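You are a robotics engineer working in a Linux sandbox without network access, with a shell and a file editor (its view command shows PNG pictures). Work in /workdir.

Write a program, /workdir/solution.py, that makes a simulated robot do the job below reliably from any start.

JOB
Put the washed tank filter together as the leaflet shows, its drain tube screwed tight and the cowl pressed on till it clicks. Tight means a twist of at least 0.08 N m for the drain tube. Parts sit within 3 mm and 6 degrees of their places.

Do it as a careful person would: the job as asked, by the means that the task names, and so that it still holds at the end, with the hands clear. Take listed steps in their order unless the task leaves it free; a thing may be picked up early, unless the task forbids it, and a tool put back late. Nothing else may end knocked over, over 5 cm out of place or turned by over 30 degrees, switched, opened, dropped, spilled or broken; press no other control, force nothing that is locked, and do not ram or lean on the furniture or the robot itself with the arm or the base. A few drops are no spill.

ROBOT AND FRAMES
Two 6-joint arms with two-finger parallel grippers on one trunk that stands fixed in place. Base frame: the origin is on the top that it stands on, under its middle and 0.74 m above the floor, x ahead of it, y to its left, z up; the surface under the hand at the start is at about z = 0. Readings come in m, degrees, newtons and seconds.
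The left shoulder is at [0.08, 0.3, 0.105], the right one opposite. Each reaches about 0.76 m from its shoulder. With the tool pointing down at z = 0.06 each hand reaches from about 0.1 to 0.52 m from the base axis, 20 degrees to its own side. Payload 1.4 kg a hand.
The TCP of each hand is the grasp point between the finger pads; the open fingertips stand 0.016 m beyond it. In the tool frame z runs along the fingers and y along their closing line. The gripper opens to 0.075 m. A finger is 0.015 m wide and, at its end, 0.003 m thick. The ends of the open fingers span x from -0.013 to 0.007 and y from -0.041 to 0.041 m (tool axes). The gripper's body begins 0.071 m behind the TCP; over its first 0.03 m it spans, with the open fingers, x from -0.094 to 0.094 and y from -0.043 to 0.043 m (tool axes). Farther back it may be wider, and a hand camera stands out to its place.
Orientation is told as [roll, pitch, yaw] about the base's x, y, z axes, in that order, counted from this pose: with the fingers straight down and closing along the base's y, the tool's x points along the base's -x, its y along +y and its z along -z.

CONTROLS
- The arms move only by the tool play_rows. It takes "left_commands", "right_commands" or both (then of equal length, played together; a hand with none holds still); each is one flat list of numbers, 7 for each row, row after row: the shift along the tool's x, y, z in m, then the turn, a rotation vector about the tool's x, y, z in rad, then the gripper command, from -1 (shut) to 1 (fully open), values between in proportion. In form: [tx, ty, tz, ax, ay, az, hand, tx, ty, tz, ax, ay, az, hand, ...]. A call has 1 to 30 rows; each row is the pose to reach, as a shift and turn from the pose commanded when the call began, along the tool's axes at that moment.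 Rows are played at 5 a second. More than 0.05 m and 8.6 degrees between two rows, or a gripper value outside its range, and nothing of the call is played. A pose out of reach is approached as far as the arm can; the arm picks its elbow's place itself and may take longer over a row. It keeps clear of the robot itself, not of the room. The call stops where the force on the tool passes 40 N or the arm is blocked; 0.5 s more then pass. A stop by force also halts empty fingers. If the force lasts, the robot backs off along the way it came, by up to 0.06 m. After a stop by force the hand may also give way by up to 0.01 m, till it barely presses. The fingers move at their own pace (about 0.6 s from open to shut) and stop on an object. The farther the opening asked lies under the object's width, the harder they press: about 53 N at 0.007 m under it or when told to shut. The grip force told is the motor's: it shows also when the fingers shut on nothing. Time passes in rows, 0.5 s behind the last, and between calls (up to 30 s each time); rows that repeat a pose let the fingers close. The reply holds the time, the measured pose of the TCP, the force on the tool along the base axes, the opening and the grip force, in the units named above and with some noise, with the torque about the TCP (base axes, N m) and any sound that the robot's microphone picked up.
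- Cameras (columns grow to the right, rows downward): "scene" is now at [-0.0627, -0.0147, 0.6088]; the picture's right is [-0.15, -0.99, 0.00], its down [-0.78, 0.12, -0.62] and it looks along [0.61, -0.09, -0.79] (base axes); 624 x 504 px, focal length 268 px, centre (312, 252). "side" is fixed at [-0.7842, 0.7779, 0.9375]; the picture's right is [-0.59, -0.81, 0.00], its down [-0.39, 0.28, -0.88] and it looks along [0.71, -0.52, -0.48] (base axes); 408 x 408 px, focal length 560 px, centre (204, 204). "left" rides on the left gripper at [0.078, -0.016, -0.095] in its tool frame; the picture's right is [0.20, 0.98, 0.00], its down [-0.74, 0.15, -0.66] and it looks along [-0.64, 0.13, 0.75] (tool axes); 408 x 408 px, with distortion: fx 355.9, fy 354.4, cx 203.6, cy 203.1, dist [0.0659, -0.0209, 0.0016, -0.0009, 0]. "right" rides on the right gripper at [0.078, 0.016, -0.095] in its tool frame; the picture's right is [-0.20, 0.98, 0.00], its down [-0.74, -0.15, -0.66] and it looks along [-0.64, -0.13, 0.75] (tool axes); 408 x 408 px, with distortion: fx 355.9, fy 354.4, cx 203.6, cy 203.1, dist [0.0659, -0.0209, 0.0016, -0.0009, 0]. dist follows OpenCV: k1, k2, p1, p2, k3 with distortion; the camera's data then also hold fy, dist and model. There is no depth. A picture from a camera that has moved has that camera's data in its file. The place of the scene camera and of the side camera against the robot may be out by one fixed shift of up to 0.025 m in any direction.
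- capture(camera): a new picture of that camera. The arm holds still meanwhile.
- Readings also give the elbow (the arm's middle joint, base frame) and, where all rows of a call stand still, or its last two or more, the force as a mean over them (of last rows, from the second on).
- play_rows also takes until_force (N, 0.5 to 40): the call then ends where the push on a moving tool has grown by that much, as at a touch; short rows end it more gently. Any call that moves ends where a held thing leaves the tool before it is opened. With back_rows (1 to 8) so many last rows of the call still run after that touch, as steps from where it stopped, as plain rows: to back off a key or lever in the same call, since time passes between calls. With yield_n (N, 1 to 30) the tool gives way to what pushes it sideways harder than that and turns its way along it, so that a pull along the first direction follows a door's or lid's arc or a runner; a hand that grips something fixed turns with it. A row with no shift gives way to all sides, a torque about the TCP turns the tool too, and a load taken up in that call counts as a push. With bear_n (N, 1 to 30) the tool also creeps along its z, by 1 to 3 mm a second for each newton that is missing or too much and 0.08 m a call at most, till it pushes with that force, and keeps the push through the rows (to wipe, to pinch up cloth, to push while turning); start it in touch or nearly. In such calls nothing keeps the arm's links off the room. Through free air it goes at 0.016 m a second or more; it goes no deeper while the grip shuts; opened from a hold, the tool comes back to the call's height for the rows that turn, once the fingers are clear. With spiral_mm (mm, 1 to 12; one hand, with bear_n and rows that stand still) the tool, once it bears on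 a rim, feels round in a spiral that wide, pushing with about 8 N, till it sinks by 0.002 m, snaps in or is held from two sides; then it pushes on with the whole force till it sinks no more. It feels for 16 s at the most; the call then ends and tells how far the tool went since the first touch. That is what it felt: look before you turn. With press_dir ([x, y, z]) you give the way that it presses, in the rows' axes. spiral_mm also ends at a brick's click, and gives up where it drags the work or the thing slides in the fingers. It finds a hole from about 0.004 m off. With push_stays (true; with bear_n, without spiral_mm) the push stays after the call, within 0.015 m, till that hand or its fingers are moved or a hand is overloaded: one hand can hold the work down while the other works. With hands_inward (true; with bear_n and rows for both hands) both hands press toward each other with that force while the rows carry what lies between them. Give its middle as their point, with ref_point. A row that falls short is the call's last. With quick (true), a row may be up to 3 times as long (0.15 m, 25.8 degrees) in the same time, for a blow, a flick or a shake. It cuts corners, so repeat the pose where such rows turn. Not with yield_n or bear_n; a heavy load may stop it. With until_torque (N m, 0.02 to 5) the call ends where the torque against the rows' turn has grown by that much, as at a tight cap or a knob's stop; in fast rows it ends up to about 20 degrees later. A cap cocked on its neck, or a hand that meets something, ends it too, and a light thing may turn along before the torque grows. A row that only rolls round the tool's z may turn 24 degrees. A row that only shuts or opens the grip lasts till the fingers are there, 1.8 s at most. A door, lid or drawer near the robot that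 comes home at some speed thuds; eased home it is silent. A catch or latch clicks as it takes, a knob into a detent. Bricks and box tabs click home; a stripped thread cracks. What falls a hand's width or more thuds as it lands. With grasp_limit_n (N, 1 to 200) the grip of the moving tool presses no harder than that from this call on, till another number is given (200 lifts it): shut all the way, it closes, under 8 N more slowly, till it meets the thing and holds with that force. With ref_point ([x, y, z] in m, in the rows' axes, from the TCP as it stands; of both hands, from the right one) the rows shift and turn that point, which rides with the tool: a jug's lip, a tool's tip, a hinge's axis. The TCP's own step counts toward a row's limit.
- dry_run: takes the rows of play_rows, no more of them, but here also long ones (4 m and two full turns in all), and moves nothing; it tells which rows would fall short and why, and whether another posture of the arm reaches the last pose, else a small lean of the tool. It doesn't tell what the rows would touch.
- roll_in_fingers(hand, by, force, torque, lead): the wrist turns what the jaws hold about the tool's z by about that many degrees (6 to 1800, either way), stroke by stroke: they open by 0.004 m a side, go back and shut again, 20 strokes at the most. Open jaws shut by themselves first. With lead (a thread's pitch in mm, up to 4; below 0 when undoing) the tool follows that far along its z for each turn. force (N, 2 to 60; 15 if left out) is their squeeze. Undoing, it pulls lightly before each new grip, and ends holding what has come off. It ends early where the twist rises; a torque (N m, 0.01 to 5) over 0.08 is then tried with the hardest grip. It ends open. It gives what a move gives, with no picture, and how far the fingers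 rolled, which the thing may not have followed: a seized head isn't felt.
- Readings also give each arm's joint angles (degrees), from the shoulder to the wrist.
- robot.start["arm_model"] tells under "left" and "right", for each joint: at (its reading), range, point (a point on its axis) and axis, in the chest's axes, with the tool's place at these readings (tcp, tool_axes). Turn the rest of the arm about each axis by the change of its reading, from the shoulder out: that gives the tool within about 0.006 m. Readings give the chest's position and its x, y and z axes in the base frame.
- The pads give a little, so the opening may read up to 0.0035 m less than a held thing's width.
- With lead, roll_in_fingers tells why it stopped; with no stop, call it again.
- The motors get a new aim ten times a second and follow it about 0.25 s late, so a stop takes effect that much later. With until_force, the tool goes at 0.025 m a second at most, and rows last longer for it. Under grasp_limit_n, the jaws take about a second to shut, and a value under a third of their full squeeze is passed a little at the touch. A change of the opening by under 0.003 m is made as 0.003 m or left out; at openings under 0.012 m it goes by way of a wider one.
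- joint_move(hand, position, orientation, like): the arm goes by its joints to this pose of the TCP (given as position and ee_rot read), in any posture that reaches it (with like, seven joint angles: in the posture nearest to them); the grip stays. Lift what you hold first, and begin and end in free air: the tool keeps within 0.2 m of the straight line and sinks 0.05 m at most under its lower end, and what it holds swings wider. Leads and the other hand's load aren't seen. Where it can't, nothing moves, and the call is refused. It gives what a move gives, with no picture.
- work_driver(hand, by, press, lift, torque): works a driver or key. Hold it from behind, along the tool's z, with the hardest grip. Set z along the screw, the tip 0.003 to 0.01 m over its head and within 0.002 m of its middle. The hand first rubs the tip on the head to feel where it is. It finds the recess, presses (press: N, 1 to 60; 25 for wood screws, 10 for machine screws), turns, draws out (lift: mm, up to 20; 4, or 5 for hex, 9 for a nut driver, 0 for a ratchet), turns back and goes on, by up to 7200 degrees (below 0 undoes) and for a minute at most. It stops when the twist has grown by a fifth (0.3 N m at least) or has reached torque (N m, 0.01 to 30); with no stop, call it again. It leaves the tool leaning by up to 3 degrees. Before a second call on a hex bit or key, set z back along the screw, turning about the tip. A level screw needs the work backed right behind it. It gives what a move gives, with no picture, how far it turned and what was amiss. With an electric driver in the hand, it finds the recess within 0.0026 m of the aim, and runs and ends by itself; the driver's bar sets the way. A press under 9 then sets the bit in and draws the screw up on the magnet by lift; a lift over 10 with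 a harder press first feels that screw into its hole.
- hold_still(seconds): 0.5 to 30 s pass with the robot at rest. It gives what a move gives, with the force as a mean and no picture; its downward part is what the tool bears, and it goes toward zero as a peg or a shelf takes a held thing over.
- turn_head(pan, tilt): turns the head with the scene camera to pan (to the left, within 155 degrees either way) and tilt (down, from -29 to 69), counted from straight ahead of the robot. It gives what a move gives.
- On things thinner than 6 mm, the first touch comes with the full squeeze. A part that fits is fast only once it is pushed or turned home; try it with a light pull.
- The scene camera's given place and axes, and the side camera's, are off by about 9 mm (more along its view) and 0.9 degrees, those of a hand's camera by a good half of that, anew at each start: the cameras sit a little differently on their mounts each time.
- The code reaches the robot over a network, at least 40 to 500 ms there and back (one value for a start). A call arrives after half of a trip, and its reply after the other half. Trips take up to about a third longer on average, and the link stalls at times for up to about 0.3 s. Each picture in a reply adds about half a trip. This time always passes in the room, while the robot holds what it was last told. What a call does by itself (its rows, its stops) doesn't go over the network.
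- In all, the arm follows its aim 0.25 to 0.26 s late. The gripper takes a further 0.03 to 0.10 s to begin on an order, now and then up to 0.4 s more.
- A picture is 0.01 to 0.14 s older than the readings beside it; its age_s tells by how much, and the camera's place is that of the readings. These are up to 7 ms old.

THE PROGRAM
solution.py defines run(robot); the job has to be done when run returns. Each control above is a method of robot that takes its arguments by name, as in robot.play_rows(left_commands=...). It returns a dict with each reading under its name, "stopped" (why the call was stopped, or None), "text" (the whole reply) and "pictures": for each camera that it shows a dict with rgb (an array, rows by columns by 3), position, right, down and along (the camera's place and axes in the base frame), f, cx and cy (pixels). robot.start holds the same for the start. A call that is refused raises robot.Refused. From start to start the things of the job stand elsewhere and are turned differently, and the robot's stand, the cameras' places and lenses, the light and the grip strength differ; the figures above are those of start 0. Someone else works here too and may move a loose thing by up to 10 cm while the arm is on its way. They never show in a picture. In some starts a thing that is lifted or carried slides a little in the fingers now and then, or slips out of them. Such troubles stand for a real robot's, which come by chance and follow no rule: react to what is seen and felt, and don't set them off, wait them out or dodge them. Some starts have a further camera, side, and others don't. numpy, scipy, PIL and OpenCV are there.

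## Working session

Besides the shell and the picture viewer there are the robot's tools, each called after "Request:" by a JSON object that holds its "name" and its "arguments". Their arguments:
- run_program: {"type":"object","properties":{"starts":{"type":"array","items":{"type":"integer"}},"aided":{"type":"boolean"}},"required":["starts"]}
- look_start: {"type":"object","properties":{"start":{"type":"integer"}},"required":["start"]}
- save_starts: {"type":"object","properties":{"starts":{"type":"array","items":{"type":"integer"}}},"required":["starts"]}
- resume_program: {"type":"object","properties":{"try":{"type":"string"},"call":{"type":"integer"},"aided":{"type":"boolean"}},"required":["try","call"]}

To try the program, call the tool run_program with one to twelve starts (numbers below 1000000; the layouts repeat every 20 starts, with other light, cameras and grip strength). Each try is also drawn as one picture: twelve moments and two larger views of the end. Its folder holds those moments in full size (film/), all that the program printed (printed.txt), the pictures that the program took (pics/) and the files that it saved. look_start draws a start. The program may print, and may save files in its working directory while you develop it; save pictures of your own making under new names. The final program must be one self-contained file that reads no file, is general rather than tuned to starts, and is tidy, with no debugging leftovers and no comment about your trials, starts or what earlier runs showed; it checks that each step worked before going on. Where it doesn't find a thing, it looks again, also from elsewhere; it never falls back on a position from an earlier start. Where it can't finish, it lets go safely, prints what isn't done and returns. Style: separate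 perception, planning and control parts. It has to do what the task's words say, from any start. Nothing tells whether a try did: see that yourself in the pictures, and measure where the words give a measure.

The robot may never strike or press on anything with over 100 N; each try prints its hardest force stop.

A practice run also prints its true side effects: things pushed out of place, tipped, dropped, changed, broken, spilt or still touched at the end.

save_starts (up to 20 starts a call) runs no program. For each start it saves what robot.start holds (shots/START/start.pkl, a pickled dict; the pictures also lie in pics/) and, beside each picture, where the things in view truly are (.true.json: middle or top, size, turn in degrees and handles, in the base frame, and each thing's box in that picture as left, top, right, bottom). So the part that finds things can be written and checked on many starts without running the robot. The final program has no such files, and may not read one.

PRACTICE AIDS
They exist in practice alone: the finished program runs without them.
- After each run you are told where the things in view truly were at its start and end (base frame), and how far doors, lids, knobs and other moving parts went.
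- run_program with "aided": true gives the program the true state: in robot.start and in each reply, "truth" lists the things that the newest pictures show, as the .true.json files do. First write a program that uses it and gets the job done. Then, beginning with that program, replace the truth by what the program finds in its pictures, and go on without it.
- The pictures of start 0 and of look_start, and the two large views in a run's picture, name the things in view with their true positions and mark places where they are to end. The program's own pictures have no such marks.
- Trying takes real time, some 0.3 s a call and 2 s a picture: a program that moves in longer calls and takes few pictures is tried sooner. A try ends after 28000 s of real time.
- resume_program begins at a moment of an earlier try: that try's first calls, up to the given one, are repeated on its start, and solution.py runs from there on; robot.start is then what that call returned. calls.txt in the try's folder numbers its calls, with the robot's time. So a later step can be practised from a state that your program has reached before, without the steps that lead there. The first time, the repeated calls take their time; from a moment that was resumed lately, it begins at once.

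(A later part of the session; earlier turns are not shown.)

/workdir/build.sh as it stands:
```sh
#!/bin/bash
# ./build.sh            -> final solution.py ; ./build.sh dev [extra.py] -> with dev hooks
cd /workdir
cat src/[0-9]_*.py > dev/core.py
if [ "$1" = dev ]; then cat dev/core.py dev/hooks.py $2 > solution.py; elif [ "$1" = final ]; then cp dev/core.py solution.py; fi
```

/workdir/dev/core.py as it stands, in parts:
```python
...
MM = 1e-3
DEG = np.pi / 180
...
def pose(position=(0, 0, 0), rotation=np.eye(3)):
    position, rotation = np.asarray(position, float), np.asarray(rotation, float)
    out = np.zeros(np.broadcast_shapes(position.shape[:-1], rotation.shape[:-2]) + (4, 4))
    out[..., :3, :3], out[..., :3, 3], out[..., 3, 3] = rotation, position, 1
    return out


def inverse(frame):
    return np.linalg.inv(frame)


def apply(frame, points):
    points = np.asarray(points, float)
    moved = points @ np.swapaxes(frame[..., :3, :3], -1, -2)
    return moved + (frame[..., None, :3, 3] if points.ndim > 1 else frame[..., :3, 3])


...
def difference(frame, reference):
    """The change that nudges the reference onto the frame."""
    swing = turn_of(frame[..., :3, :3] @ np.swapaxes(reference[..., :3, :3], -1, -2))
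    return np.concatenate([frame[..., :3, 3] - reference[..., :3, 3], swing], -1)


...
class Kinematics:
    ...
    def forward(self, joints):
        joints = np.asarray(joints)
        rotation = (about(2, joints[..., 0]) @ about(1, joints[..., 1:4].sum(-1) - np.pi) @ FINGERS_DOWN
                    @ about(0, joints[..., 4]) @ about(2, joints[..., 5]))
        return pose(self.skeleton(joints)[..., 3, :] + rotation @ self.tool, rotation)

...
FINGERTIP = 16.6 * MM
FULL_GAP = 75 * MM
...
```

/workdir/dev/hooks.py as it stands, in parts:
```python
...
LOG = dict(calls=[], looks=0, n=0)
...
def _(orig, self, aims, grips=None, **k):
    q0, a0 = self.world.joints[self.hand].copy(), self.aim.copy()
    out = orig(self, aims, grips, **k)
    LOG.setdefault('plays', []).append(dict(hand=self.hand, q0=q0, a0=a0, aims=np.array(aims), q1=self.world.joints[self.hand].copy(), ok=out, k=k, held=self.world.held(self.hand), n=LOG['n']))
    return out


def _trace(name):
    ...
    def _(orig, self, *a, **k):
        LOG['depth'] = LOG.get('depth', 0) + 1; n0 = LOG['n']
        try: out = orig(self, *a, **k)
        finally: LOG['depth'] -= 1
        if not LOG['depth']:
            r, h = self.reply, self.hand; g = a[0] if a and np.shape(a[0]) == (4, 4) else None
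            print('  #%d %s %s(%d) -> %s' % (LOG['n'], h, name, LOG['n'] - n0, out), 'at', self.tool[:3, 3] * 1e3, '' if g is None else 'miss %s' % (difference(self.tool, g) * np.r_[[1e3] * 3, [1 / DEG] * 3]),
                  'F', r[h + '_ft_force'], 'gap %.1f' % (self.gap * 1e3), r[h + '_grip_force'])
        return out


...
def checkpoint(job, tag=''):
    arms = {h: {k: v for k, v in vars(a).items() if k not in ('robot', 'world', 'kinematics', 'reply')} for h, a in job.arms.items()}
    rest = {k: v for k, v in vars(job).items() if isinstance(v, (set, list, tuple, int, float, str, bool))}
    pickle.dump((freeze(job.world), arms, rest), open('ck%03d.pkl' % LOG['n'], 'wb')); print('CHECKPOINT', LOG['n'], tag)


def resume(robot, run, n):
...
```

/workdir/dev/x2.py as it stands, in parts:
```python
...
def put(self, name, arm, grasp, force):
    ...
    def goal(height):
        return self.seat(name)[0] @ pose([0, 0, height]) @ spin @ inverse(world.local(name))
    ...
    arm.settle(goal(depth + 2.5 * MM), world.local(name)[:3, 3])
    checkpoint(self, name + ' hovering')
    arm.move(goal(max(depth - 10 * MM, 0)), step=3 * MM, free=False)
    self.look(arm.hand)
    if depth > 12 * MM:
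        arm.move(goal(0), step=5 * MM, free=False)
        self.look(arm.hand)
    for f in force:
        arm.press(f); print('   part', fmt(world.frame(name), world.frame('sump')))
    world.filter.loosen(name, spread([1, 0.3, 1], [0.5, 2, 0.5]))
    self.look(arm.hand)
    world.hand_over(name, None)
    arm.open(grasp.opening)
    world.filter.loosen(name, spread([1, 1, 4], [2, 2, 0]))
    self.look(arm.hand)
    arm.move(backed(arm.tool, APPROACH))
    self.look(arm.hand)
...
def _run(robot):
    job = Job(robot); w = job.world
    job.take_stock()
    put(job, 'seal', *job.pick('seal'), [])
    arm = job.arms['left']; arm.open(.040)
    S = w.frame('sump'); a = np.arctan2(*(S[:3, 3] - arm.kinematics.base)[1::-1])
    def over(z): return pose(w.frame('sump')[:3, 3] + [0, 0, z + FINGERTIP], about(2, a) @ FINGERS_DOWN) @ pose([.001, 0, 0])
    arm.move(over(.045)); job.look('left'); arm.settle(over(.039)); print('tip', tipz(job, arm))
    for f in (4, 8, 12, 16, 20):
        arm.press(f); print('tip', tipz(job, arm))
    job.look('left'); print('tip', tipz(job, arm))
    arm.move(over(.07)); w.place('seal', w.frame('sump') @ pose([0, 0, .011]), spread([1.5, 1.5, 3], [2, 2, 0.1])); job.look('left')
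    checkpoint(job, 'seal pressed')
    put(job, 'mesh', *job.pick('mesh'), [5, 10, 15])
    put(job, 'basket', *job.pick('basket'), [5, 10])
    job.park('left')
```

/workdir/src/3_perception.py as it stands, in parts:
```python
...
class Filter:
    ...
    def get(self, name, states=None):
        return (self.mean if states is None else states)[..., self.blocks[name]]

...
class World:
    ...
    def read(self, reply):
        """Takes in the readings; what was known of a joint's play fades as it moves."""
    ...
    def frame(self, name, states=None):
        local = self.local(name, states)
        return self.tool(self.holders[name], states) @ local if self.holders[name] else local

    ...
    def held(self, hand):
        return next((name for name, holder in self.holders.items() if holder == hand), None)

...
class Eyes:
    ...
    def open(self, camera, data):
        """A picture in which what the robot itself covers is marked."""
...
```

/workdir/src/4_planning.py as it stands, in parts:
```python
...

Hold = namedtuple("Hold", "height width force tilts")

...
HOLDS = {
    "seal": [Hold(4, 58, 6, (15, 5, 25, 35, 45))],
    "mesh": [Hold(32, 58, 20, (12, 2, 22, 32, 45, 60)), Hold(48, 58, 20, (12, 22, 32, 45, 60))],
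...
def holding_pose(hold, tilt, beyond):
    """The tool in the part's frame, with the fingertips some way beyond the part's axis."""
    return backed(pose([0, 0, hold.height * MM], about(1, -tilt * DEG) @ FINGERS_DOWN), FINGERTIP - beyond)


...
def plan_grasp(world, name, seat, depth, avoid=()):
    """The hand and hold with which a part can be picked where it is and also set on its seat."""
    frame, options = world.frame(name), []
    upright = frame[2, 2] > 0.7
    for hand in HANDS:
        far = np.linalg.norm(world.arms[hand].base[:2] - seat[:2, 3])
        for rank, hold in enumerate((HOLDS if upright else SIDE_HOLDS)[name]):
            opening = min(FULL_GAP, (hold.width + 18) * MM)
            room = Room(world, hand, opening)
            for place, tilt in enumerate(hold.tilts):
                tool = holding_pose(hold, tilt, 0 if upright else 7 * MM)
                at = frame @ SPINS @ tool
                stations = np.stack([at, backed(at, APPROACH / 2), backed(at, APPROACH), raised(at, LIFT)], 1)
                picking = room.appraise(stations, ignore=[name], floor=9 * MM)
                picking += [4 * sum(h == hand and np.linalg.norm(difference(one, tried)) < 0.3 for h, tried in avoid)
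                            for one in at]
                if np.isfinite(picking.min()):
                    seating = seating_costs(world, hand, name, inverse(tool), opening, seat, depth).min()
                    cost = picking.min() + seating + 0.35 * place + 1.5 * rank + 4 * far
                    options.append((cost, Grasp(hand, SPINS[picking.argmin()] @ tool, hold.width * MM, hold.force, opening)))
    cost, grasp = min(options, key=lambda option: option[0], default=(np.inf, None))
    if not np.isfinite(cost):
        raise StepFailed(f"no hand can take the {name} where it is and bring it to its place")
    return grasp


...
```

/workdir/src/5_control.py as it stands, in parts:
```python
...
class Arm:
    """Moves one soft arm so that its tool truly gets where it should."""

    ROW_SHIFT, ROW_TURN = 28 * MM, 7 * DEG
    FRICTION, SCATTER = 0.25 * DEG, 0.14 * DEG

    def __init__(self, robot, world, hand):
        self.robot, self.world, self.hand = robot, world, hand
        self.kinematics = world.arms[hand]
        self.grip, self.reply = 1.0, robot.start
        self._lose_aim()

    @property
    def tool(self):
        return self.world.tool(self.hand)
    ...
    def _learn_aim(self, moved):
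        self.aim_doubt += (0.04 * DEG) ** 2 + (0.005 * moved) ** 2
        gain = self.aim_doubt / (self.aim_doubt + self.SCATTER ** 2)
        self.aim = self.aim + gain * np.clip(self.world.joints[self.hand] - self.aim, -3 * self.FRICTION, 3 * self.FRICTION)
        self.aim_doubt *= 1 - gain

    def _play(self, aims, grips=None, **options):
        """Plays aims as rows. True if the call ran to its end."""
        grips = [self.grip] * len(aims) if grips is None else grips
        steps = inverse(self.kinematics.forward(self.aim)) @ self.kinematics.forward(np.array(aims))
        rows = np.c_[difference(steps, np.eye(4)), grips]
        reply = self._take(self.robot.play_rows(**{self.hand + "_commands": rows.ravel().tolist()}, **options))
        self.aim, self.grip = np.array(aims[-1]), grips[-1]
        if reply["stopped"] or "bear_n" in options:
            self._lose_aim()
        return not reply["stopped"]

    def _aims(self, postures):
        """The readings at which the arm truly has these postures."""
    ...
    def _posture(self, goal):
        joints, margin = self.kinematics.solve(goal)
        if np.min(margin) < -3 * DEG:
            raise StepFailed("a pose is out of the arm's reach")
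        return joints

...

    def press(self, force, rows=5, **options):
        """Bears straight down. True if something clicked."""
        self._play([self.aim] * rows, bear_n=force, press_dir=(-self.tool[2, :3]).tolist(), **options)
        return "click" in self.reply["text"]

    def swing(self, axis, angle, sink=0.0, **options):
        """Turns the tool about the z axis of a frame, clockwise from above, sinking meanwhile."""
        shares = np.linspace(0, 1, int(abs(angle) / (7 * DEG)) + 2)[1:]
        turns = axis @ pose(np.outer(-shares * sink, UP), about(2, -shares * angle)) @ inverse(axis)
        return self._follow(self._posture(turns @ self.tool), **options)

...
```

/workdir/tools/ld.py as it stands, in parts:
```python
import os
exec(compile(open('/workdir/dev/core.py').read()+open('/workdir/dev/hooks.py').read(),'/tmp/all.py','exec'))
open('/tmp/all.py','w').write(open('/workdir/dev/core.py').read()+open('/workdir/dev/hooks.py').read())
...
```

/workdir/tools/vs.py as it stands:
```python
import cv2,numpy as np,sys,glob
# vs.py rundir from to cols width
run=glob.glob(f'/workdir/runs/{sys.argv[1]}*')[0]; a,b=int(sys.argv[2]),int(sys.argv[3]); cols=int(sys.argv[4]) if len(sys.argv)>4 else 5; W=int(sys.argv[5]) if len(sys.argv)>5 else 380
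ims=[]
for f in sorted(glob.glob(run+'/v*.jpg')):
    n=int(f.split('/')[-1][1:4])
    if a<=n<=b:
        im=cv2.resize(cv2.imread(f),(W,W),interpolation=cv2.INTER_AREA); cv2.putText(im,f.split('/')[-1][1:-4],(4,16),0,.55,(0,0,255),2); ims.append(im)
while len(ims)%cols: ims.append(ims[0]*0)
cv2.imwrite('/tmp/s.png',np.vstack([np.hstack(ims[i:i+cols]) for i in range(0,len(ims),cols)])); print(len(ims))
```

View /tmp/s.png

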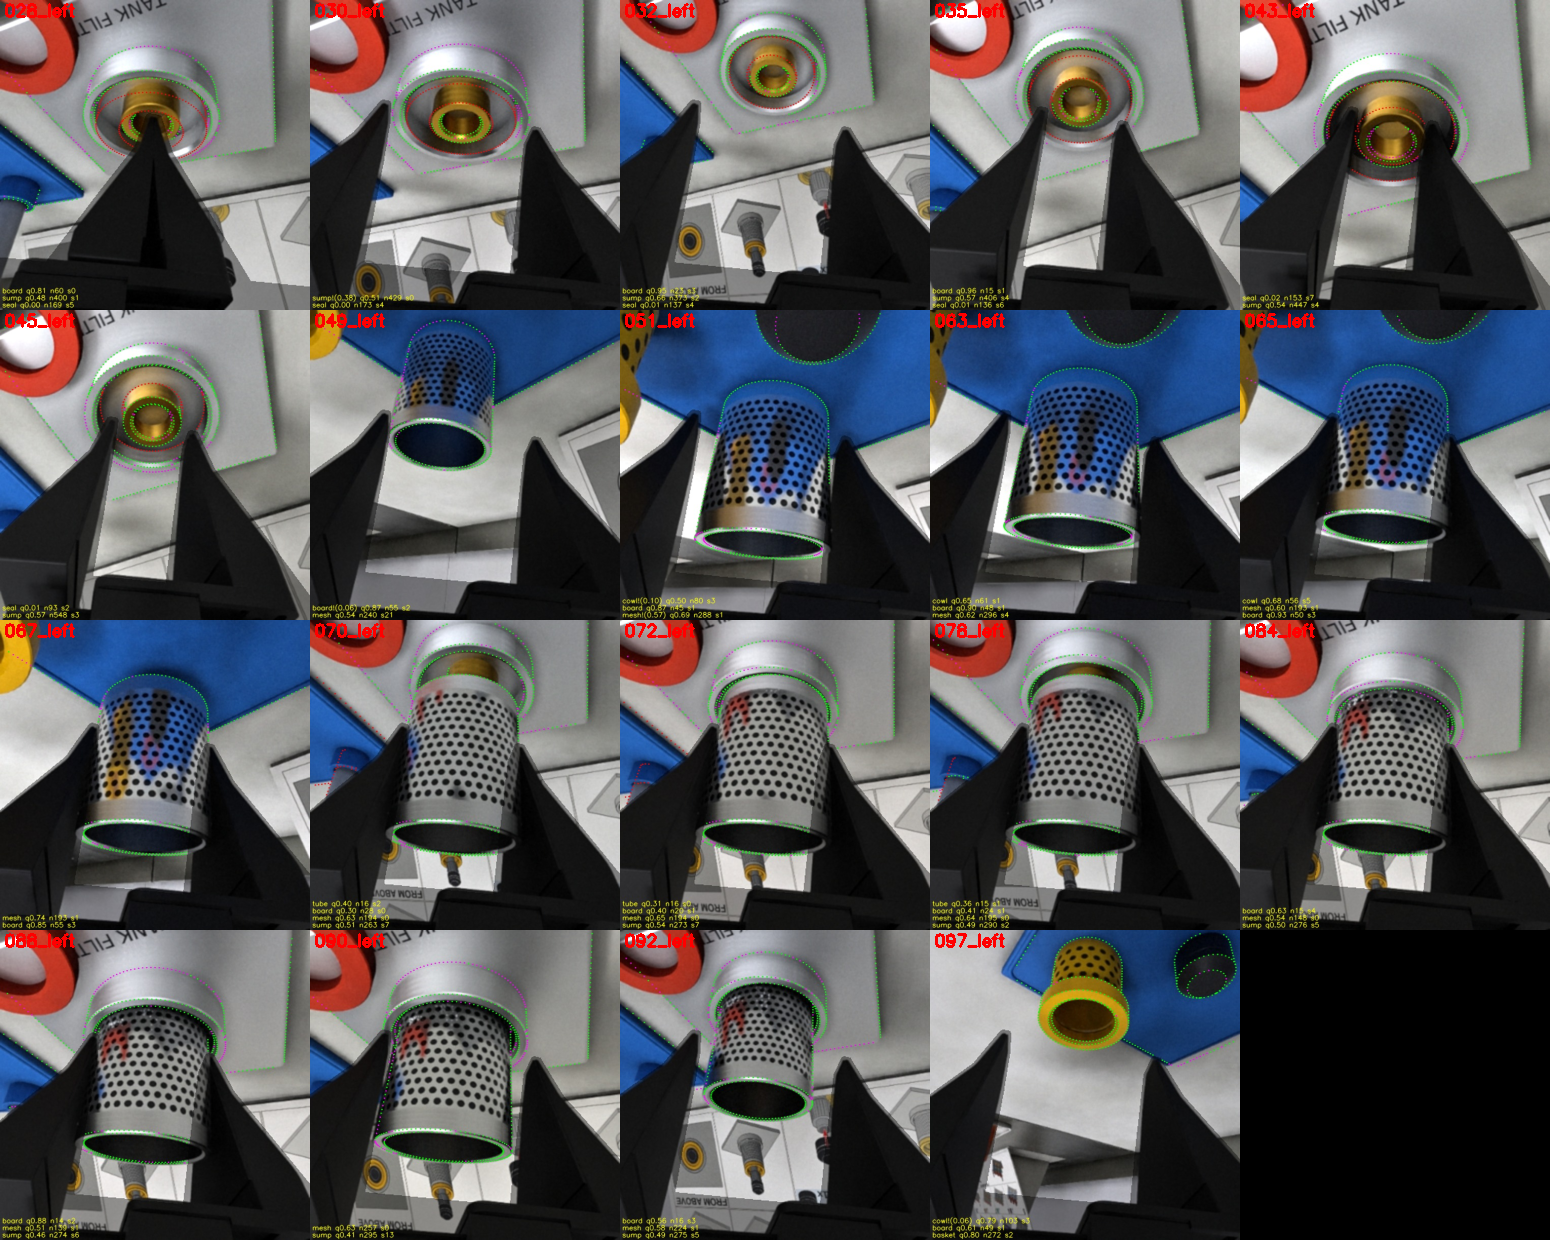

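```bash
cd /workdir && sed -n '1,/#20 /p' runs/012_start5/printed.txt | sed 's/  */ /g' | cut -c1-260; python3 - <<'E'
import pickle
L=pickle.load(open('/workdir/runs/012_start5/log.pkl','rb'))
for n in (14,16,18,38,39,42):
    c=L['calls'][n-1]; print(n,c[2]['clock'],len(c[1]['left_commands'])//7,[l for l in c[2]['text'].split('\n') if not l.startswith(('right','chest','head','left_j','left_e'))])
print([c[2].get('clock') for c in L['calls'][34:45]])
E
```

```text
 #1 left travel(1) -> True at [255.55 342.32 190. ] miss [-0.08 0.94 -0. 0.16 0.14 0.08] F [-2.0, -1.0, -3.4] gap 74.9 0.0
 #2 right travel(1) -> True at [ 256.55 -342.31 190.3 ] miss [ 0.92 -0.53 0.3 0. 0. 0.1 ] F [1.9, 0.3, 0.3] gap 74.9 0.2
GRASP seal left tilt 15 h 4 q [-60.18 20.65 101.74 42.63 0.97 3.7 ] 0.5s
 #3 left travel(1) -> True at [234.17 166.61 153.1 ] miss [ 0.15 -0.61 1.21 -0.25 -0.19 0.24] F [-3.1, 2.7, -2.7] gap 74.9 0.1
 #4 look left corr [-16.12 8.97 0.2 ]: sump q0.64 n377 s4 | seal q0.78 n51 s2 | board q0.87 n47 s0 | tube q0.85 n26 s1
 #5 left travel(1) -> True at [248.45 -8.41 137.06] miss [-0.81 -0.09 -0.23 0.05 -0.15 -0.38] F [3.8, -4.3, 2.5] gap 74.9 0.0
 #6 look left corr [ 4.21 -1.87 -4.33]: basket q0.84 n154 s2 | seal q0.68 n124 s1 | board q0.84 n138 s1 | mesh q0.63 n148 s3 | cowl q0.74 n81 s0 | tube q0.72 n43 s0
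 #7 left open(1) -> None at [252.39 -10.47 132.45] F [0.8, -1.0, 1.3] gap 74.9 0.1
 #8 left travel(1) -> True at [251.75 -17.27 81.83] miss [-1.04 -0.67 0.83 -0.03 0.03 0.01] F [1.6, -1.0, 0.4] gap 74.9 0.1
 #9 look left corr [ 0.62 -0.19 -0.13]: seal q0.61 n199 s0 | basket q0.83 n124 s1 | board q0.85 n144 s1 | mesh q0.61 n158 s1 | cowl q0.73 n91 s0 | tube q0.80 n28 s0
 #10 left move(1) -> True at [257.83 -26. 39.97] miss [-0.3 0.71 -1.51 0.25 0.29 0.04] F [-0.4, 1.3, -0.5] gap 74.9 0.1
 #11 look left corr [2.31 1.94 0.31]: seal q0.57 n242 s6 | basket q0.80 n115 s1 | board q0.91 n122 s1 | cowl q0.71 n101 s0 | mesh q0.49 n52 s0
 #12 left move(1) -> True at [259.21 -29.41 27.49] miss [ 0.1 0.57 -0.43 0.06 -0.01 0.08] F [-2.9, 3.4, -2.2] gap 74.9 0.1
 #12 left settle(0) -> True at [259.21 -29.41 27.49] miss [ 0.1 0.57 -0.43 0.06 -0.01 0.08] F [-2.9, 3.4, -2.2] gap 74.9 0.1
 #13 look left corr [-1.02 -0.36 -0.01]: seal q0.57 n262 s1 | basket q0.77 n118 s1 | board q0.96 n88 s1 | cowl q0.72 n103 s0 | mesh q0.52 n33 s0
 #14 left shut(1) -> None at [257.81 -30.25 27.58] F [-0.4, 2.6, 0.2] gap 55.4 4.9
 #15 look left corr [0.42 0.13 0.01]: seal!(0.47) q0.63 n216 s1 | board q0.93 n119 s10 | basket q0.82 n85 s0 | cowl q0.72 n77 s0 | mesh q0.51 n22 s0
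 seal on sump [ -50.74 -164.54 4.73] axis [-0.54 2.09] in hand [-2.43 0.66 24.37] axis [-0.23 0.01 -0.97]
 #16 left move(1) -> True at [257.91 -30.18 61.19] miss [-0.32 -0.07 -1.39 0.09 0.05 -0.1 ] F [0.4, 0.4, 0.0] gap 55.4 4.6
 #17 look left corr [0.32 0.42 0.03]: seal q0.59 n216 s0 | board q0.88 n138 s2 | basket q0.83 n89 s0 | mesh!(0.60) q0.72 n97 s1 | cowl q0.75 n54 s0 | tube q0.80 n24 s0
 seal on sump [ -50.87 -163.96 38.43] axis [-0.39 1.91] in hand [-2.34 0.75 24.26] axis [-0.23 0.01 -0.97]
 #18 play_rows {} -> stopped in row 7 (left hand): the held thing left the tool; the commanded pose is now the measured one | 
 #18 left travel(1) -> False at [251.74 80.6 87.9 ] miss [-55.54 -49.29 14.81 16.44 -0.46 -38.48] F [0.1, 0.1, 1.6] gap 29.5 0.1
 #19 look left corr [-0.32 -1.69 -0.01]: sump q0.63 n393 s3 | seal q0.01 n190 s0 | board q0.97 n48 s0 | cowl q0.84 n49 s0 | mesh q0.24 n23 s0
 seal on sump [-57.66 -48.61 64.22] axis [ -5.5 -14.61] in hand [-2.36 0.75 24.25] axis [-0.23 0.01 -0.97]
 #20 left move(1) -> True at [307.55 130.29 55.07] miss [-0.49 0.85 -0.03 0.13 0.02 0. ] F [1.1, -0.6, -0.3] gap 0.0 0.7
14 26.8 3 ['clock: 26.8', 'left_position: [0.2665, -0.0426, 0.0335]', 'left_ft_force: [-0.4, 2.6, 0.2]', 'left_mean force: [-0.68, 1.25, -0.2]', 'left_wrist_torque: [0.0, -0.04, 0.0]', 'left_finger_gap: 0.0554', 'left_grip_force: 4.9', "left joints allow a turn about the tool's z of: [120.0, -120.0]"]
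16 29.0 6 ['clock: 29.0', 'left_position: [0.266, -0.0424, 0.0671]', 'left_ft_force: [0.4, 0.4, 0.0]', 'left_wrist_torque: [-0.01, -0.01, 0.01]', 'left_finger_gap: 0.0554', 'left_grip_force: 4.6', "left joints allow a turn about the tool's z of: [120.0, -120.0]"]
18 32.9 7 ['clock: 32.9', 'left_position: [0.259, 0.0687, 0.089]', 'left_ft_force: [0.1, 0.1, 1.6]', 'left_wrist_torque: [0.0, 0.0, 0.0]', 'left_finger_gap: 0.0295', 'left_grip_force: 0.1', "left joints allow a turn about the tool's z of: [100.0, -140.0]", 'stopped in row 7 (left hand): the held thing left the tool; the commanded pose is now the measured one']
38 57.7 5 ['clock: 57.7', 'left_position: [0.3255, 0.1193, 0.044]', 'left_ft_force: [-0.4, -0.7, 2.5]', 'left_mean force: [0.31, -0.42, 2.6]', 'left_wrist_torque: [0.01, 0.05, 0.02]', 'left_finger_gap: 0.0389', 'left_grip_force: 0.1', "left joints allow a turn about the tool's z of: [120.0, -120.0]"]
39 59.3 5 ['clock: 59.3', 'left_position: [0.3255, 0.1191, 0.0296]', 'left_ft_force: [-0.4, -0.4, 3.4]', 'left_mean force: [-0.11, 0.13, 3.85]', 'left_wrist_torque: [-0.09, -0.04, -0.03]', 'left_finger_gap: 0.0389', 'left_grip_force: 0.1', "left joints allow a turn about the tool's z of: [120.0, -120.0]"]
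42 64.0 5 ['clock: 64.0', 'left_position: [0.3257, 0.1194, 0.0272]', 'left_ft_force: [1.2, -0.2, 19.5]', 'left_mean force: [0.78, 0.06, 19.28]', 'left_wrist_torque: [-0.01, 0.04, -0.02]', 'left_finger_gap: 0.0385', 'left_grip_force: 0.0', "left joints allow a turn about the tool's z of: [120.0, -120.0]"]
[None, 55.0, 56.1, 57.7, 59.3, 60.9, 62.4, 64.0, None, 67.0, None]
```

```bash
cd /workdir && python3 tools/vs.py 012 11 21 3 500
```

```text
6
```

View /tmp/s.png

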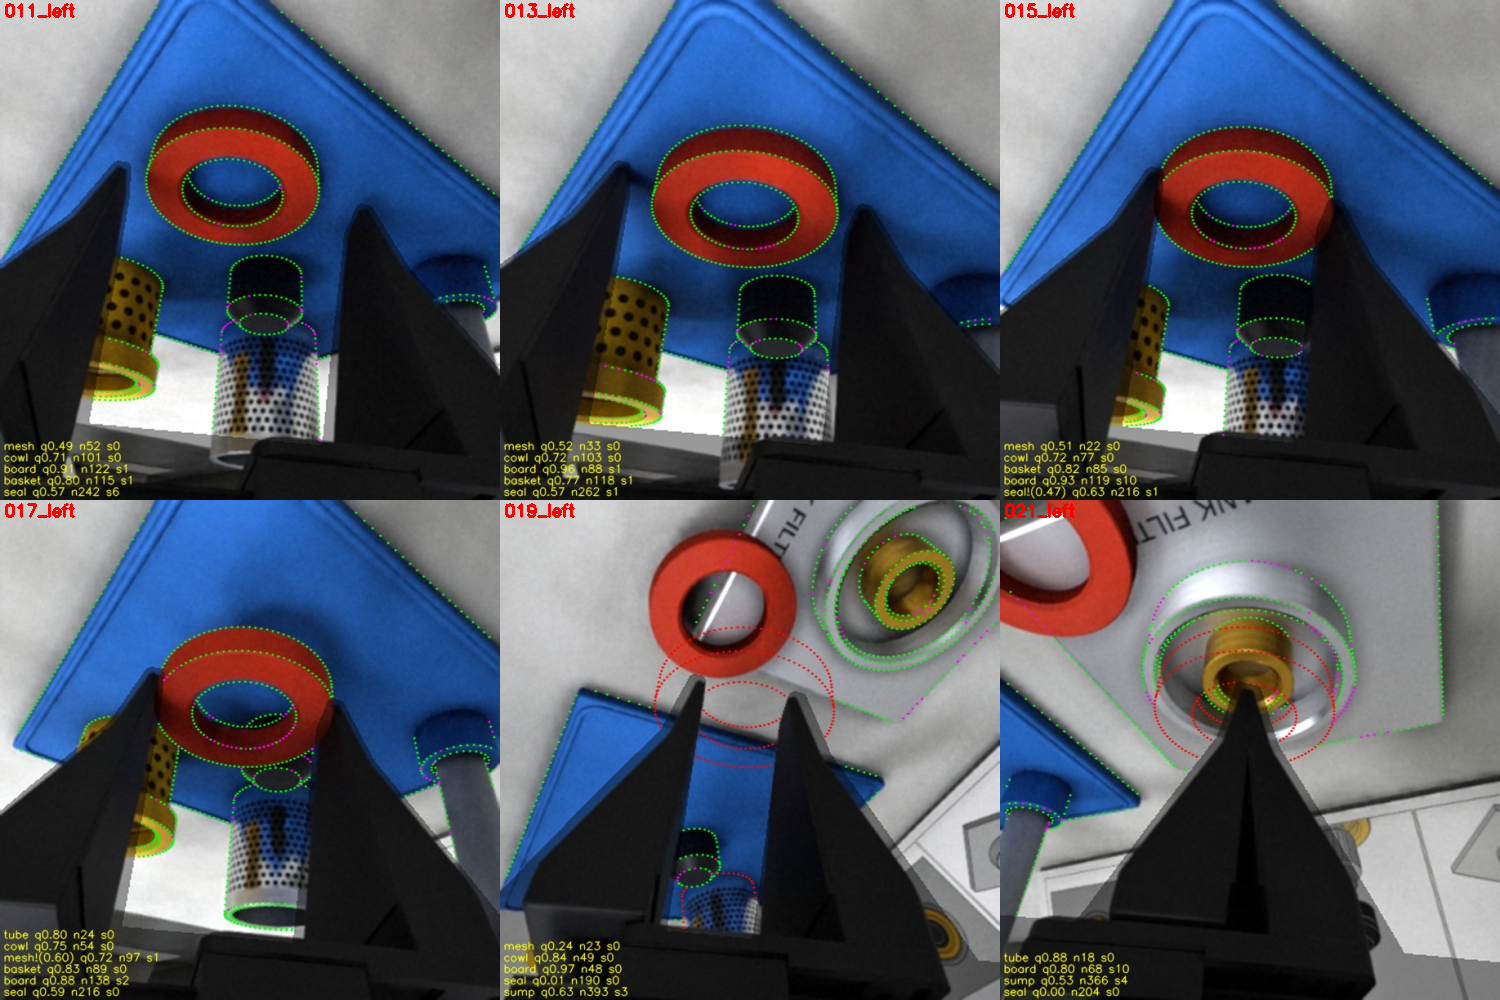

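```bash
cd /workdir
python3 - <<'E'
s=open('/workdir/src/5_control.py').read()
a=s.index("    def press(self"); b=s.index("    def swing")
s=s[:a]+'''    def press(self, goal, force):
        """Bears down on a pose with about this force, and eases off. Tells whether something clicked."""
        base = self._aims([self._posture(goal)])[0]
        levers = difference(self.kinematics.forward(base + 1e-6 * np.eye(6)) @ pose([0, 0, FINGERTIP]),
                            self.kinematics.forward(base) @ pose([0, 0, FINGERTIP]))[:, 2] / 1e-6
        loaded = base - force * levers / self.STIFFNESS
        self._play([*np.linspace(self.aim, loaded, int(force / 3) + 4)[1:], loaded, loaded, loaded])
        clicked = "click" in self.reply["text"]
        self._play(np.linspace(self.aim, self.world.joints[self.hand], 4)[1:])
        return clicked

'''+s[b:]
s=s.replace("""    FRICTION, SCATTER = 0.25 * DEG, 0.14 * DEG
""","""    FRICTION, SCATTER = 0.25 * DEG, 0.14 * DEG
    STIFFNESS = np.array([110, 110, 110, 40, 40, 40])
""")
s=s.replace("""        if reply["stopped"] or "bear_n" in options:""","""        if reply["stopped"]:""")
s=s.replace("""self.aim + gain * np.clip(self.world.joints[self.hand] - self.aim, -3 * self.FRICTION, 3 * self.FRICTION)""","""self.aim + gain * (self.world.joints[self.hand] - self.aim)""")
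open('/workdir/src/5_control.py','w').write(s)
s=open('/workdir/src/4_planning.py').read()
s=s.replace('''Hold = namedtuple("Hold", "height width force tilts")''','''Hold = namedtuple("Hold", "height width force tilts aside", defaults=[0])''')
s=s.replace('''[Hold(4, 58, 6, (15, 5, 25, 35, 45))],''','''[Hold(3.5, 13, 14, (15, 5, 25, 35, 45), side) for side in (22.3, -22.3)],''')
s=s.replace("pose([0, 0, hold.height * MM], about","pose([0, hold.aside * MM, hold.height * MM], about")
s=s.replace("opening = min(FULL_GAP, (hold.width + 18) * MM)","opening = min(FULL_GAP, (hold.width + (14 if hold.aside else 18)) * MM)")
open('/workdir/src/4_planning.py','w').write(s)
s=open('/workdir/dev/hooks.py').read()
s=s.replace("""held=self.world.held(self.hand), n=LOG['n']))
""","""held=self.world.held(self.hand), n=LOG['n']))
    if LOG.get('pressing'):
        r = self.reply; print('     pressed: tip', apply(inverse(self.world.frame('sump')) @ self.tool, [0, 0, FINGERTIP]) * 1e3, 'F', r.get(self.hand + '_mean force'), r[self.hand + '_ft_force'], 'T', r[self.hand + '_wrist_torque'], 'lag', (self.aim - self.world.joints[self.hand]) / DEG)
""")
s=s.replace("""LOG['depth'] = LOG.get('depth', 0) + 1; n0 = LOG['n']""","""LOG['depth'] = LOG.get('depth', 0) + 1; n0 = LOG['n']; LOG['pressing'] = name == 'press'""")
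open('/workdir/dev/hooks.py','w').write(s)
s=open('/workdir/dev/x2.py').read()
s=s.replace("arm.press(f); print('   part'","arm.press(goal(0), f); print('   part'")
s=s.replace("arm.press(f); print('tip'","arm.press(over(.020), f); print('tip'").replace("(4, 8, 12, 16, 20)","(0.1, 6, 12, 20)")
s=s.replace("[5, 10, 15])","[5, 15])").replace("[5, 10])","[8])")
open('/workdir/dev/x2.py','w').write(s)
E
./build.sh dev dev/x2.py
cat > tools/p.sh <<'E'
#!/bin/bash
# p.sh RUN from to [nolook]
f=$(ls -d /workdir/runs/$1*)/printed.txt
awk -v a=$2 -v b=$3 '{ if (match($0,/#[0-9]+/)) n=substr($0,RSTART+1,RLENGTH-1)+0; if (n>=a && n<=b) print }' $f | { if [ -n "$4" ]; then grep -v ' look '; else cat; fi; } | sed 's/ \/ right_mean.*//; s/  */ /g; s/\[ /[/g; s/ \]/]/g' | cut -c1-${W:-200}
E
chmod +x tools/p.sh
```

```text
(no output)
```

Request:
{"name": "run_program", "arguments": {"starts": [5]}}

```text
start 5: the program ran to its end; ended at 175 s after 129 calls; force stops 0; side effects: none; picture: runs/013_start5/film.png
truly, at the start (base frame, m): sump seal middle [0.273, -0.03, 0.013], turned 90.0 degrees; mesh filter middle [0.375, -0.132, 0.043], turned 90.0 degrees; crumb basket middle [0.273, -0.132, 0.034], turned 90.0 degrees; drain tube middle [0.383, -0.018, 0.077], turned 90.0 degrees; tube cowl middle [0.325, -0.075, 0.021], turned 90.0 degrees; filter sump middle [0.325, 0.13, 0.014], turned -90.0 degrees; blue filter board middle [0.325, -0.08, 0.014], turned -90.0 degrees; leaflet middle [0.573, 0.089, 0.133], turned -83.0 degrees; amber water glass middle [0.348, -0.584, 0.041], turned 90.0 degrees; wash jet middle [0.326, 0.6, 0.023], turned 90.0 degrees; wash jet middle [0.264, 0.6, 0.023], turned 90.0 degrees; blue jet board middle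 [0.295, 0.63, 0.01], turned -90.0 degrees; wash jet middle [0.202, 0.6, 0.023], turned 90.0 degrees; wash jet middle [0.326, 0.66, 0.023], turned 90.0 degrees; green water glass middle [0.152, -0.584, 0.044], turned 90.0 degrees; drive jet middle [0.264, 0.66, 0.023], turned 90.0 degrees
truly, at the end (base frame, m): 
iss [ 0.02  0.05  0.51  0.04 -0.39 -0.17] F [-1.9, 1.9, -1.5] gap 57.2 16.3
  #119 look left corr [-0.58 -0.7   0.21]: basket q0.69 n267 s0 | board q0.76 n78 s2 | mesh q0.68 n121 s1 | tube q0.89 n50 s1 | sump q0.59 n43 s1
       basket on sump [ 0.74 -2.34 83.01] axis [ 1.18 -0.57] in hand [17.15  0.4  58.52] axis [-0.37 -0.01 -0.93]
       mesh on sump [-0.94 -0.76 22.48] axis [ 1.64 -0.64] 
  #120 left move(1) -> True at [313.29 128.97 113.64] miss [ 1.86  0.12  1.02 -0.15 -0.05  0.19] F [-1.1, -0.4, 0.7] gap 57.2 16.0
  #121 look left corr [0.02 0.18 0.01]: basket q0.75 n241 s2 | board q0.76 n74 s0 | sump q0.59 n114 s0 | mesh q0.64 n106 s2 | tube q0.90 n32 s0
       basket on sump [ 1.8  -0.89 52.58] axis [ 1.53 -0.48] in hand [17.19  0.38 58.43] axis [-0.37 -0.01 -0.93]
       mesh on sump [-1.01 -0.7  22.56] axis [ 1.71 -0.57] 
     pressed: tip [ 2.36 -2.62 96.88] F [-0.6, 0.7, 5.04] [-0.5, 1.6, 5.4] T [0.0, 0.07, 0.01] lag [ 0.06  1.27  1.3   0.91  0.01 -0.04]
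     pressed: tip [ 3.1  -2.35 97.46] F None [-0.7, 0.6, -1.5] T [-0.02, -0.05, -0.03] lag [-0.14  0.    0.11 -0.01 -0.01 -0.04]
  #123 left press(2) -> False at [312.83 128.53 113.33] miss [ 1.26 -0.45  0.71 -0.14 -0.27 -0.03] F [-0.7, 0.6, -1.5] gap 57.2 15.8
   part [ 1.4  -1.58 52.27] axis [ 1.44 -0.43]
  #124 look left corr [0.47 0.63 0.17]: basket q0.79 n243 s0 | board q0.76 n74 s4 | sump q0.56 n115 s3 | mesh q0.63 n106 s0 | tube q0.88 n32 s0
       basket on sump [ 1.8  -0.89 52.71] axis [ 1.09 -0.3 ] in hand [17.16  0.36 58.16] axis [-0.36 -0.01 -0.93]
       mesh on sump [-1.04 -0.65 22.6 ] axis [ 1.7  -0.54] 
  #125 left open(1) -> None at [313.44 129.37 113.5 ]  F [-0.9, 0.0, -0.2] gap 74.9 0.1
  #126 look left corr [-0.05 -0.15  0.02]: basket q0.77 n276 s0 | board q0.83 n58 s1 | sump q0.61 n113 s1 | mesh q0.65 n110 s2
       basket on sump [ 1.9  -0.94 52.67] axis [ 1.08 -0.17] 
       mesh on sump [-1.09 -0.63 22.64] axis [ 1.72 -0.49] 
  #127 left move(1) -> True at [298.98 139.92 164.67] miss [ 1.12  0.02 -0.52 -0.08 -0.46 -0.15] F [1.6, -0.1, 0.3] gap 74.9 0.1
  #128 look left corr [-0.31  0.06 -0.28]: basket q0.87 n222 s0 | board q0.75 n73 s2 | mesh q0.66 n72 s0 | sump q0.62 n50 s0 | tube q0.79 n29 s0
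       basket on sump [ 1.94 -1.   52.78] axis [ 1.07 -0.23] 
       mesh on sump [-1.12 -0.61 22.69] axis [ 1.74 -0.5 ] 
CHECKPOINT 128 basket put
  #129 left travel(1) -> True at [255.74 340.88 191.08] miss [ 0.11 -0.5   1.08 -0.02  0.12 -0.21] F [0.3, -0.2, -0.7] gap 74.9 0.0
```

```bash
cd /workdir && W=170 tools/p.sh 013 12 118 x | grep -v 'open(\|travel('
```

```text
 #12 left move(1) -> True at [279.78 -18.87 26.66] miss [0.47 0.61 -0.84 0.02 0.14 0.11] F [-2.8, 4.4, -2.6] gap 27.0 0.1
 #12 left settle(0) -> True at [279.78 -18.87 26.66] miss [0.47 0.61 -0.84 0.02 0.14 0.11] F [-2.8, 4.4, -2.6] gap 27.0 0.1
 #14 left shut(1) -> None at [281.25 -18.33 27.7] F [0.2, 1.2, 0.1] gap 12.6 13.8
 seal on sump [-51.64 -160.68 7.83] axis [0.15 0.39] in hand [0.74 -22.47 20.38] axis [-0.26 0. -0.97]
 #16 left move(1) -> True at [282.02 -18.82 60.31] miss [1.23 -0.07 -2.33 0.08 0.05 0.1] F [-1.9, 1.1, -0.8] gap 12.6 13.4
 seal on sump [-51.2 -161.22 41.03] axis [0.16 0.41] in hand [0.7 -22.43 20.23] axis [-0.26 0. -0.97]
 seal on sump [0.2 -2.71 50.95] axis [-0.12 0.28] in hand [0.69 -22.45 20.37] axis [-0.26 0. -0.97]
 #21 left move(1) -> True at [323.09 150.83 52.84] miss [0.75 1.63 0.87 -0.15 -0.04 0.11] F [3.6, -3.0, 0.1] gap 12.2 13.7
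 seal on sump [1.14 0.95 32.51] axis [-0.03 0.18] in hand [0.69 -22.45 20.42] axis [-0.26 0. -0.97]
 #23 left settle(1) -> True at [321.84 149.73 50.64] miss [0.08 0.26 0.09 0.11 0.04 0.1] F [-2.2, 1.4, -0.4] gap 12.2 13.6
 seal on sump [0.56 0.68 30.53] axis [0.05 -0.11] in hand [0.71 -22.45 20.44] axis [-0.26 0. -0.97]
 #25 left settle(1) -> True at [322.12 149.24 50.11] miss [0.16 -0.16 -0.48 -0.09 -0.06 -0.02] F [-2.4, 0.9, -1.1] gap 12.2 13.0
CHECKPOINT 25 seal hovering
 #26 left move(1) -> True at [322.04 149.19 47.04] miss [0.08 -0.21 2.95 -0.18 -0.22 -0.02] F [-0.6, 0.0, 0.5] gap 12.2 13.5
 seal on sump [0.29 -0.38 26.87] axis [-0.19 0.2] in hand [0.72 -22.45 20.48] axis [-0.26 0. -0.97]
 seal on sump [0.3 -0.34 26.68] axis [0.04 0.09] in hand [0.85 -22.42 20.58] axis [-0.26 0. -0.96]
 seal on sump [0.46 -0.33 24.56] axis [-1.25 1.03] 
 #31 left move(1) -> True at [309.47 157.54 100.] miss [-0.53 0.65 0.2 -0.13 -0.2 0.07] F [-0.2, 0.6, -0.1] gap 27.4 0.1
 seal on sump [0.74 -0.5 24.47] axis [-0.92 0.8] 
CHECKPOINT 32 seal put
 #34 left move(1) -> True at [312.6 127.54 63.08] miss [-0.33 -1.15 1.32 -0.16 -0.07 -0.17] F [-4.5, 3.9, -1.4] gap 40.3 0.1
 seal on sump [0.89 -0.57 24.34] axis [-0.83 0.77] 
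 #37 left settle(2) -> True at [313.15 128.31 56.27] miss [-0.05 -0.32 0.5 0.1 0.03 -0.15] F [-0.3, 1.1, -0.1] gap 40.3 0.1
tip [-0.88 0.26 39.5]
 pressed: tip [-0.44 -0.01 26.23] F [1.27, -0.99, 3.91] [0.5, -1.3, 5.0] T [0.06, 0.13, 0.01] lag [0.16 0.54 0.85 -1.04 0.07 -0.05]
 pressed: tip [-0.57 0.16 26.74] F None [0.1, -0.8, 0.7] T [0.01, -0.01, 0.04] lag [-0.03 0.07 0.02 -0.09 0. 0.07]
 #39 left press(2) -> False at [313.38 128.26 43.5] miss [0.18 -0.37 6.73 -0.08 -0.26 -0.05] F [0.1, -0.8, 0.7] gap 40.3 0.0
tip [-0.57 0.16 26.74]
 pressed: tip [-0.51 0.02 25.63] F [0.11, -0.26, 7.43] [0.9, -0.4, 8.4] T [0.06, 0.15, -0.04] lag [0.1 1.44 1.37 -1.18 -0.02 -0.11]
 pressed: tip [-0.49 -0.08 26.8] F None [1.3, -0.5, 0.2] T [0.0, 0.05, 0.01] lag [0.01 0.15 0.09 -0.14 0. 0.01]
 #41 left press(2) -> False at [313.45 128.05 43.56] miss [0.25 -0.57 6.8 -0.23 -0.28 -0.16] F [1.3, -0.5, 0.2] gap 40.3 0.1
tip [-0.49 -0.08 26.8]
 pressed: tip [-0.69 0.05 25.01] F [-1.05, 0.45, 11.17] [-0.2, -1.2, 10.7] T [0.04, 0.11, 0.01] lag [0.04 2.37 1.9 -1.28 -0.11 -0.08]
 pressed: tip [-0.12 0.5 26.48] F None [-3.0, 1.2, 0.7] T [0.02, -0.03, 0.05] lag [-0.08 0.14 0.18 -0.22 0.1 0.02]
 #43 left press(2) -> False at [313.83 128.62 43.24] miss [0.63 -0. 6.48 -0.22 -0.28 0.02] F [-3.0, 1.2, 0.7] gap 40.3 0.0
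tip [-0.12 0.5 26.48]
 pressed: tip [-1.74 0.35 22.24] F [0.4, -0.55, 14.29] [0.8, -0.6, 14.3] T [0.11, 0.25, 0.05] lag [0.04 3.45 2.32 -1.18 -0.1 -0.02]
 pressed: tip [-1.25 -0.14 23.96] F None [3.6, -2.3, 2.4] T [0.05, 0.1, -0.04] lag [0.04 0.26 0.11 -0.07 0. -0.06]
 #45 left press(2) -> False at [312.71 128.02 40.72] miss [-0.49 -0.61 3.95 -0.3 -0.21 -0.15] F [3.6, -2.3, 2.4] gap 40.3 0.0
tip [-1.25 -0.14 23.96]
 seal on sump [0.83 -0.56 24.37] axis [-0.83 0.8] 
tip [1.79 -1.11 25.22]
 #47 left move(1) -> True at [311.64 129.51 85.62] miss [-1.53 0.83 -1.15 0.24 0.12 0.16] F [-0.4, 0.4, 0.0] gap 40.3 0.0
 seal on sump [-0.84 0.48 12.22] axis [-1.56 1.21] 
CHECKPOINT 48 seal pressed
GRASP mesh left tilt 22 h 32 q [-55.08 50.92 47.58 59.73 0.39 0.83] 0.6s
 #53 left move(1) -> True at [358.55 -124.81 69.25] miss [1.25 1.13 1.05 0.02 -0.04 0.03] F [-8.5, 12.6, -3.7] gap 74.9 0.0
 #55 left move(1) -> True at [358.81 -130.49 57.5] miss [-1.16 -0.38 2.31 -0.14 0.11 0.08] F [-3.6, 3.3, -2.3] gap 74.9 0.0
 #64 left settle(9) -> True at [359.95 -129.68 55.37] miss [-0.02 0.43 0.17 0.23 0.06 0.09] F [-4.0, 6.4, -2.4] gap 74.9 0.1
 #66 left shut(1) -> None at [359.12 -129.86 56.] F [-6.1, 9.2, -0.5] gap 57.2 16.3
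 mesh on sump [50.95 -263.19 7.12] axis [0.09 -0.19] in hand [10.5 0.18 48.31] axis [-0.37 -0. -0.93]
 #68 left move(1) -> True at [359.38 -128.72 90.24] miss [0.05 0.78 -0.77 0.22 0.27 0.05] F [-4.5, 6.1, -3.1] gap 57.2 15.7
 mesh on sump [50.65 -262.11 41.04] axis [0.44 -0.42] in hand [10.51 0.05 48.35] axis [-0.37 0. -0.93]
 seal on sump [-0.85 0.53 12.52] axis [-1.34 1.09] 
 mesh on sump [0.08 -2.06 51.36] axis [-0.13 0.54] in hand [10.57 0.09 48.31] axis [-0.37 0. -0.93]
 #73 left move(1) -> True at [308.63 132.03 80.96] miss [0.95 0.13 -0.03 0.04 -0.03 0.27] F [1.4, 0.0, -0.6] gap 57.2 16.0
 seal on sump [-0.77 0.5 12.36] axis [-1.41 1.14] 
 mesh on sump [1.35 1.4 31.65] axis [-0.01 -0.14] in hand [10.6 0.11 48.31] axis [-0.37 0. -0.93]
 #76 left settle(2) -> True at [307.86 131.96 79.79] miss [0.22 0.09 0.28 -0.15 0.04 0.24] F [-1.2, -0.6, -0.6] gap 57.2 16.2
 seal on sump [-0.76 0.48 12.32] axis [-1.42 1.13] 
 mesh on sump [-0.22 -0.55 30.5] axis [0.1 0.21] in hand [10.61 0.12 48.31] axis [-0.37 0. -0.93]
 #78 left settle(1) -> True at [307.54 131.86 79.33] miss [-0.07 -0.03 -0.19 -0.15 0.06 -0.19] F [3.0, -1.7, 1.0] gap 57.2 16.5
CHECKPOINT 78 mesh hovering
 #79 left move(1) -> True at [308.18 130.99 71.31] miss [0.58 -0.89 2.29 -0.11 -0.1 -0.03] F [-0.5, 0.9, -0.5] gap 57.2 16.4
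 mesh on sump [-0.26 -0.42 22.71] axis [0.44 -0.14] in hand [11.92 0.02 47.41] axis [-0.38 0. -0.92]
 pressed: tip [-0.07 -0.27 54.9] F [0.56, -0.81, 5.05] [1.0, -0.3, 5.2] T [0.14, 0.21, 0.03] lag [-0.05 0.75 1.28 0.16 -0.06 0.07]
 pressed: tip [0.05 -0.95 55.5] F None [0.3, -0.2, -1.3] T [-0.01, -0.01, 0.03] lag [0.05 -0.07 0.2 -0.13 -0.08 0.04]
 #82 left press(2) -> False at [309.14 130.19 71.07] miss [0.72 -1.21 2.46 -0.19 0.06 0.04] F [0.3, -0.2, -1.3] gap 57.2 16.5
 part [0.67 -1.35 22.47] axis [0.06 0.19]
 pressed: tip [-0.96 -1.01 53.53] F [-1.95, 0.48, 11.35] [-2.2, 0.7, 11.7] T [0.09, 0.05, 0.02] lag [0.02 2.42 2.5 1.66 -0.3 0.11]
 pressed: tip [0.46 -1.09 55.17] F None [-3.6, 2.8, -2.3] T [-0.01, -0.01, -0.02] lag [-0. 0.08 0.24 -0.03 0.21 -0.01]
 #84 left press(2) -> False at [309.46 130.1 70.7] miss [1.03 -1.3 2.09 -0.39 -0.28 0.04] F [-3.6, 2.8, -2.3] gap 57.2 16.4
 part [1.28 -1.62 22.15] axis [-0.28 0.39]
 mesh on sump [1.16 -1.16 21.79] axis [1.27 -0.73] in hand [12.09 0.44 47.43] axis [-0.41 -0. -0.91]
 mesh on sump [1.32 -1.1 21.81] axis [1.32 -0.59] 
 #88 left move(1) -> True at [292.66 140.28 122.6] miss [1.39 -1.42 1.39 -0.3 -0.54 0.03] F [-0.9, 1.6, -1.0] gap 74.9 0.1
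 mesh on sump [0.72 -0.96 21.91] axis [1.36 -0.64] 
CHECKPOINT 89 mesh put
GRASP basket left tilt 22 h 44 q [-65.1 34.92 72.42 50.23 -0.15 -1.13] 0.3s
 #94 left move(1) -> True at [257.87 -124.76 79.13] miss [1.06 0.57 -0.78 0.22 0.01 -0.04] F [-2.7, 4.3, -2.7] gap 74.9 0.1
 #96 left move(1) -> True at [258.72 -131.42 66.7] miss [-0.39 -1.3 -0.27 -0.15 0.12 -0.13] F [-2.3, 4.0, -1.7] gap 74.9 0.1
 #97 left settle(1) -> True at [259.59 -130.52 66.34] miss [0.49 -0.41 -0.64 0.1 -0.16 0.02] F [0.0, -1.3, 1.0] gap 74.9 0.1
 #99 left shut(1) -> None at [259.92 -130.18 67.5] F [-1.4, 2.1, -0.5] gap 57.2 16.3
 basket on sump [-50.23 -264.05 7.88] axis [-0.23 0.72] in hand [16.77 -0.04 57.24] axis [-0.37 0. -0.93]
 #101 left move(1) -> True at [260.74 -130.25 99.41] miss [0.88 0.07 -2.98 0.24 0.14 -0.01] F [-3.4, 6.3, -2.8] gap 57.2 16.4
 basket on sump [-49.85 -263.68 39.57] axis [-0.07 0.4] in hand [16.77 -0.01 57.31] axis [-0.37 0. -0.93]
 basket on sump [3.94 -1.87 114.8] axis [0.86 -0.68] in hand [17.06 0.38 58.59] axis [-0.37 -0.01 -0.93]
 mesh on sump [0.59 -0.94 21.96] axis [1.31 -0.68] 
 #106 left move(1) -> True at [313.44 128.31 157.77] miss [-0. 0.19 0.68 -0.09 -0.09 0.05] F [-3.6, 1.6, -2.7] gap 57.2 16.1
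 basket on sump [2.19 -2.14 96.71] axis [1.28 -0.52] in hand [17.08 0.39 58.57] axis [-0.37 -0.01 -0.93]
 mesh on sump [0.44 -0.9 22.04] axis [1.28 -0.67] 
 #110 left settle(3) -> True at [313.3 127.96 155.5] miss [0.13 -0.23 -0.17 -0.06 -0.04 -0.01] F [4.8, -2.6, 2.3] gap 57.2 16.0
 basket on sump [2.72 -1.53 94.22] axis [1.2 -0.65] in hand [17.09 0.4 58.58] axis [-0.37 -0.01 -0.93]
 mesh on sump [-0.58 -1.02 22.26] axis [1.52 -0.59] 
 #117 left settle(6) -> True at [313.08 128.09 156.33] miss [0.4 -0.12 0.42 -0.05 -0.01 0.09] F [-3.9, 1.5, -1.8] gap 57.2 15.8
CHECKPOINT 117 basket hovering
 #118 left move(1) -> True at [312.38 128.39 143.93] miss [0.02 0.05 0.51 0.04 -0.39 -0.17] F [-1.9, 1.9, -1.5] gap 57.2 16.3
```

```bash
cd /workdir && python3 tools/vs.py 013 13 52 5 310
```

```text
15
```

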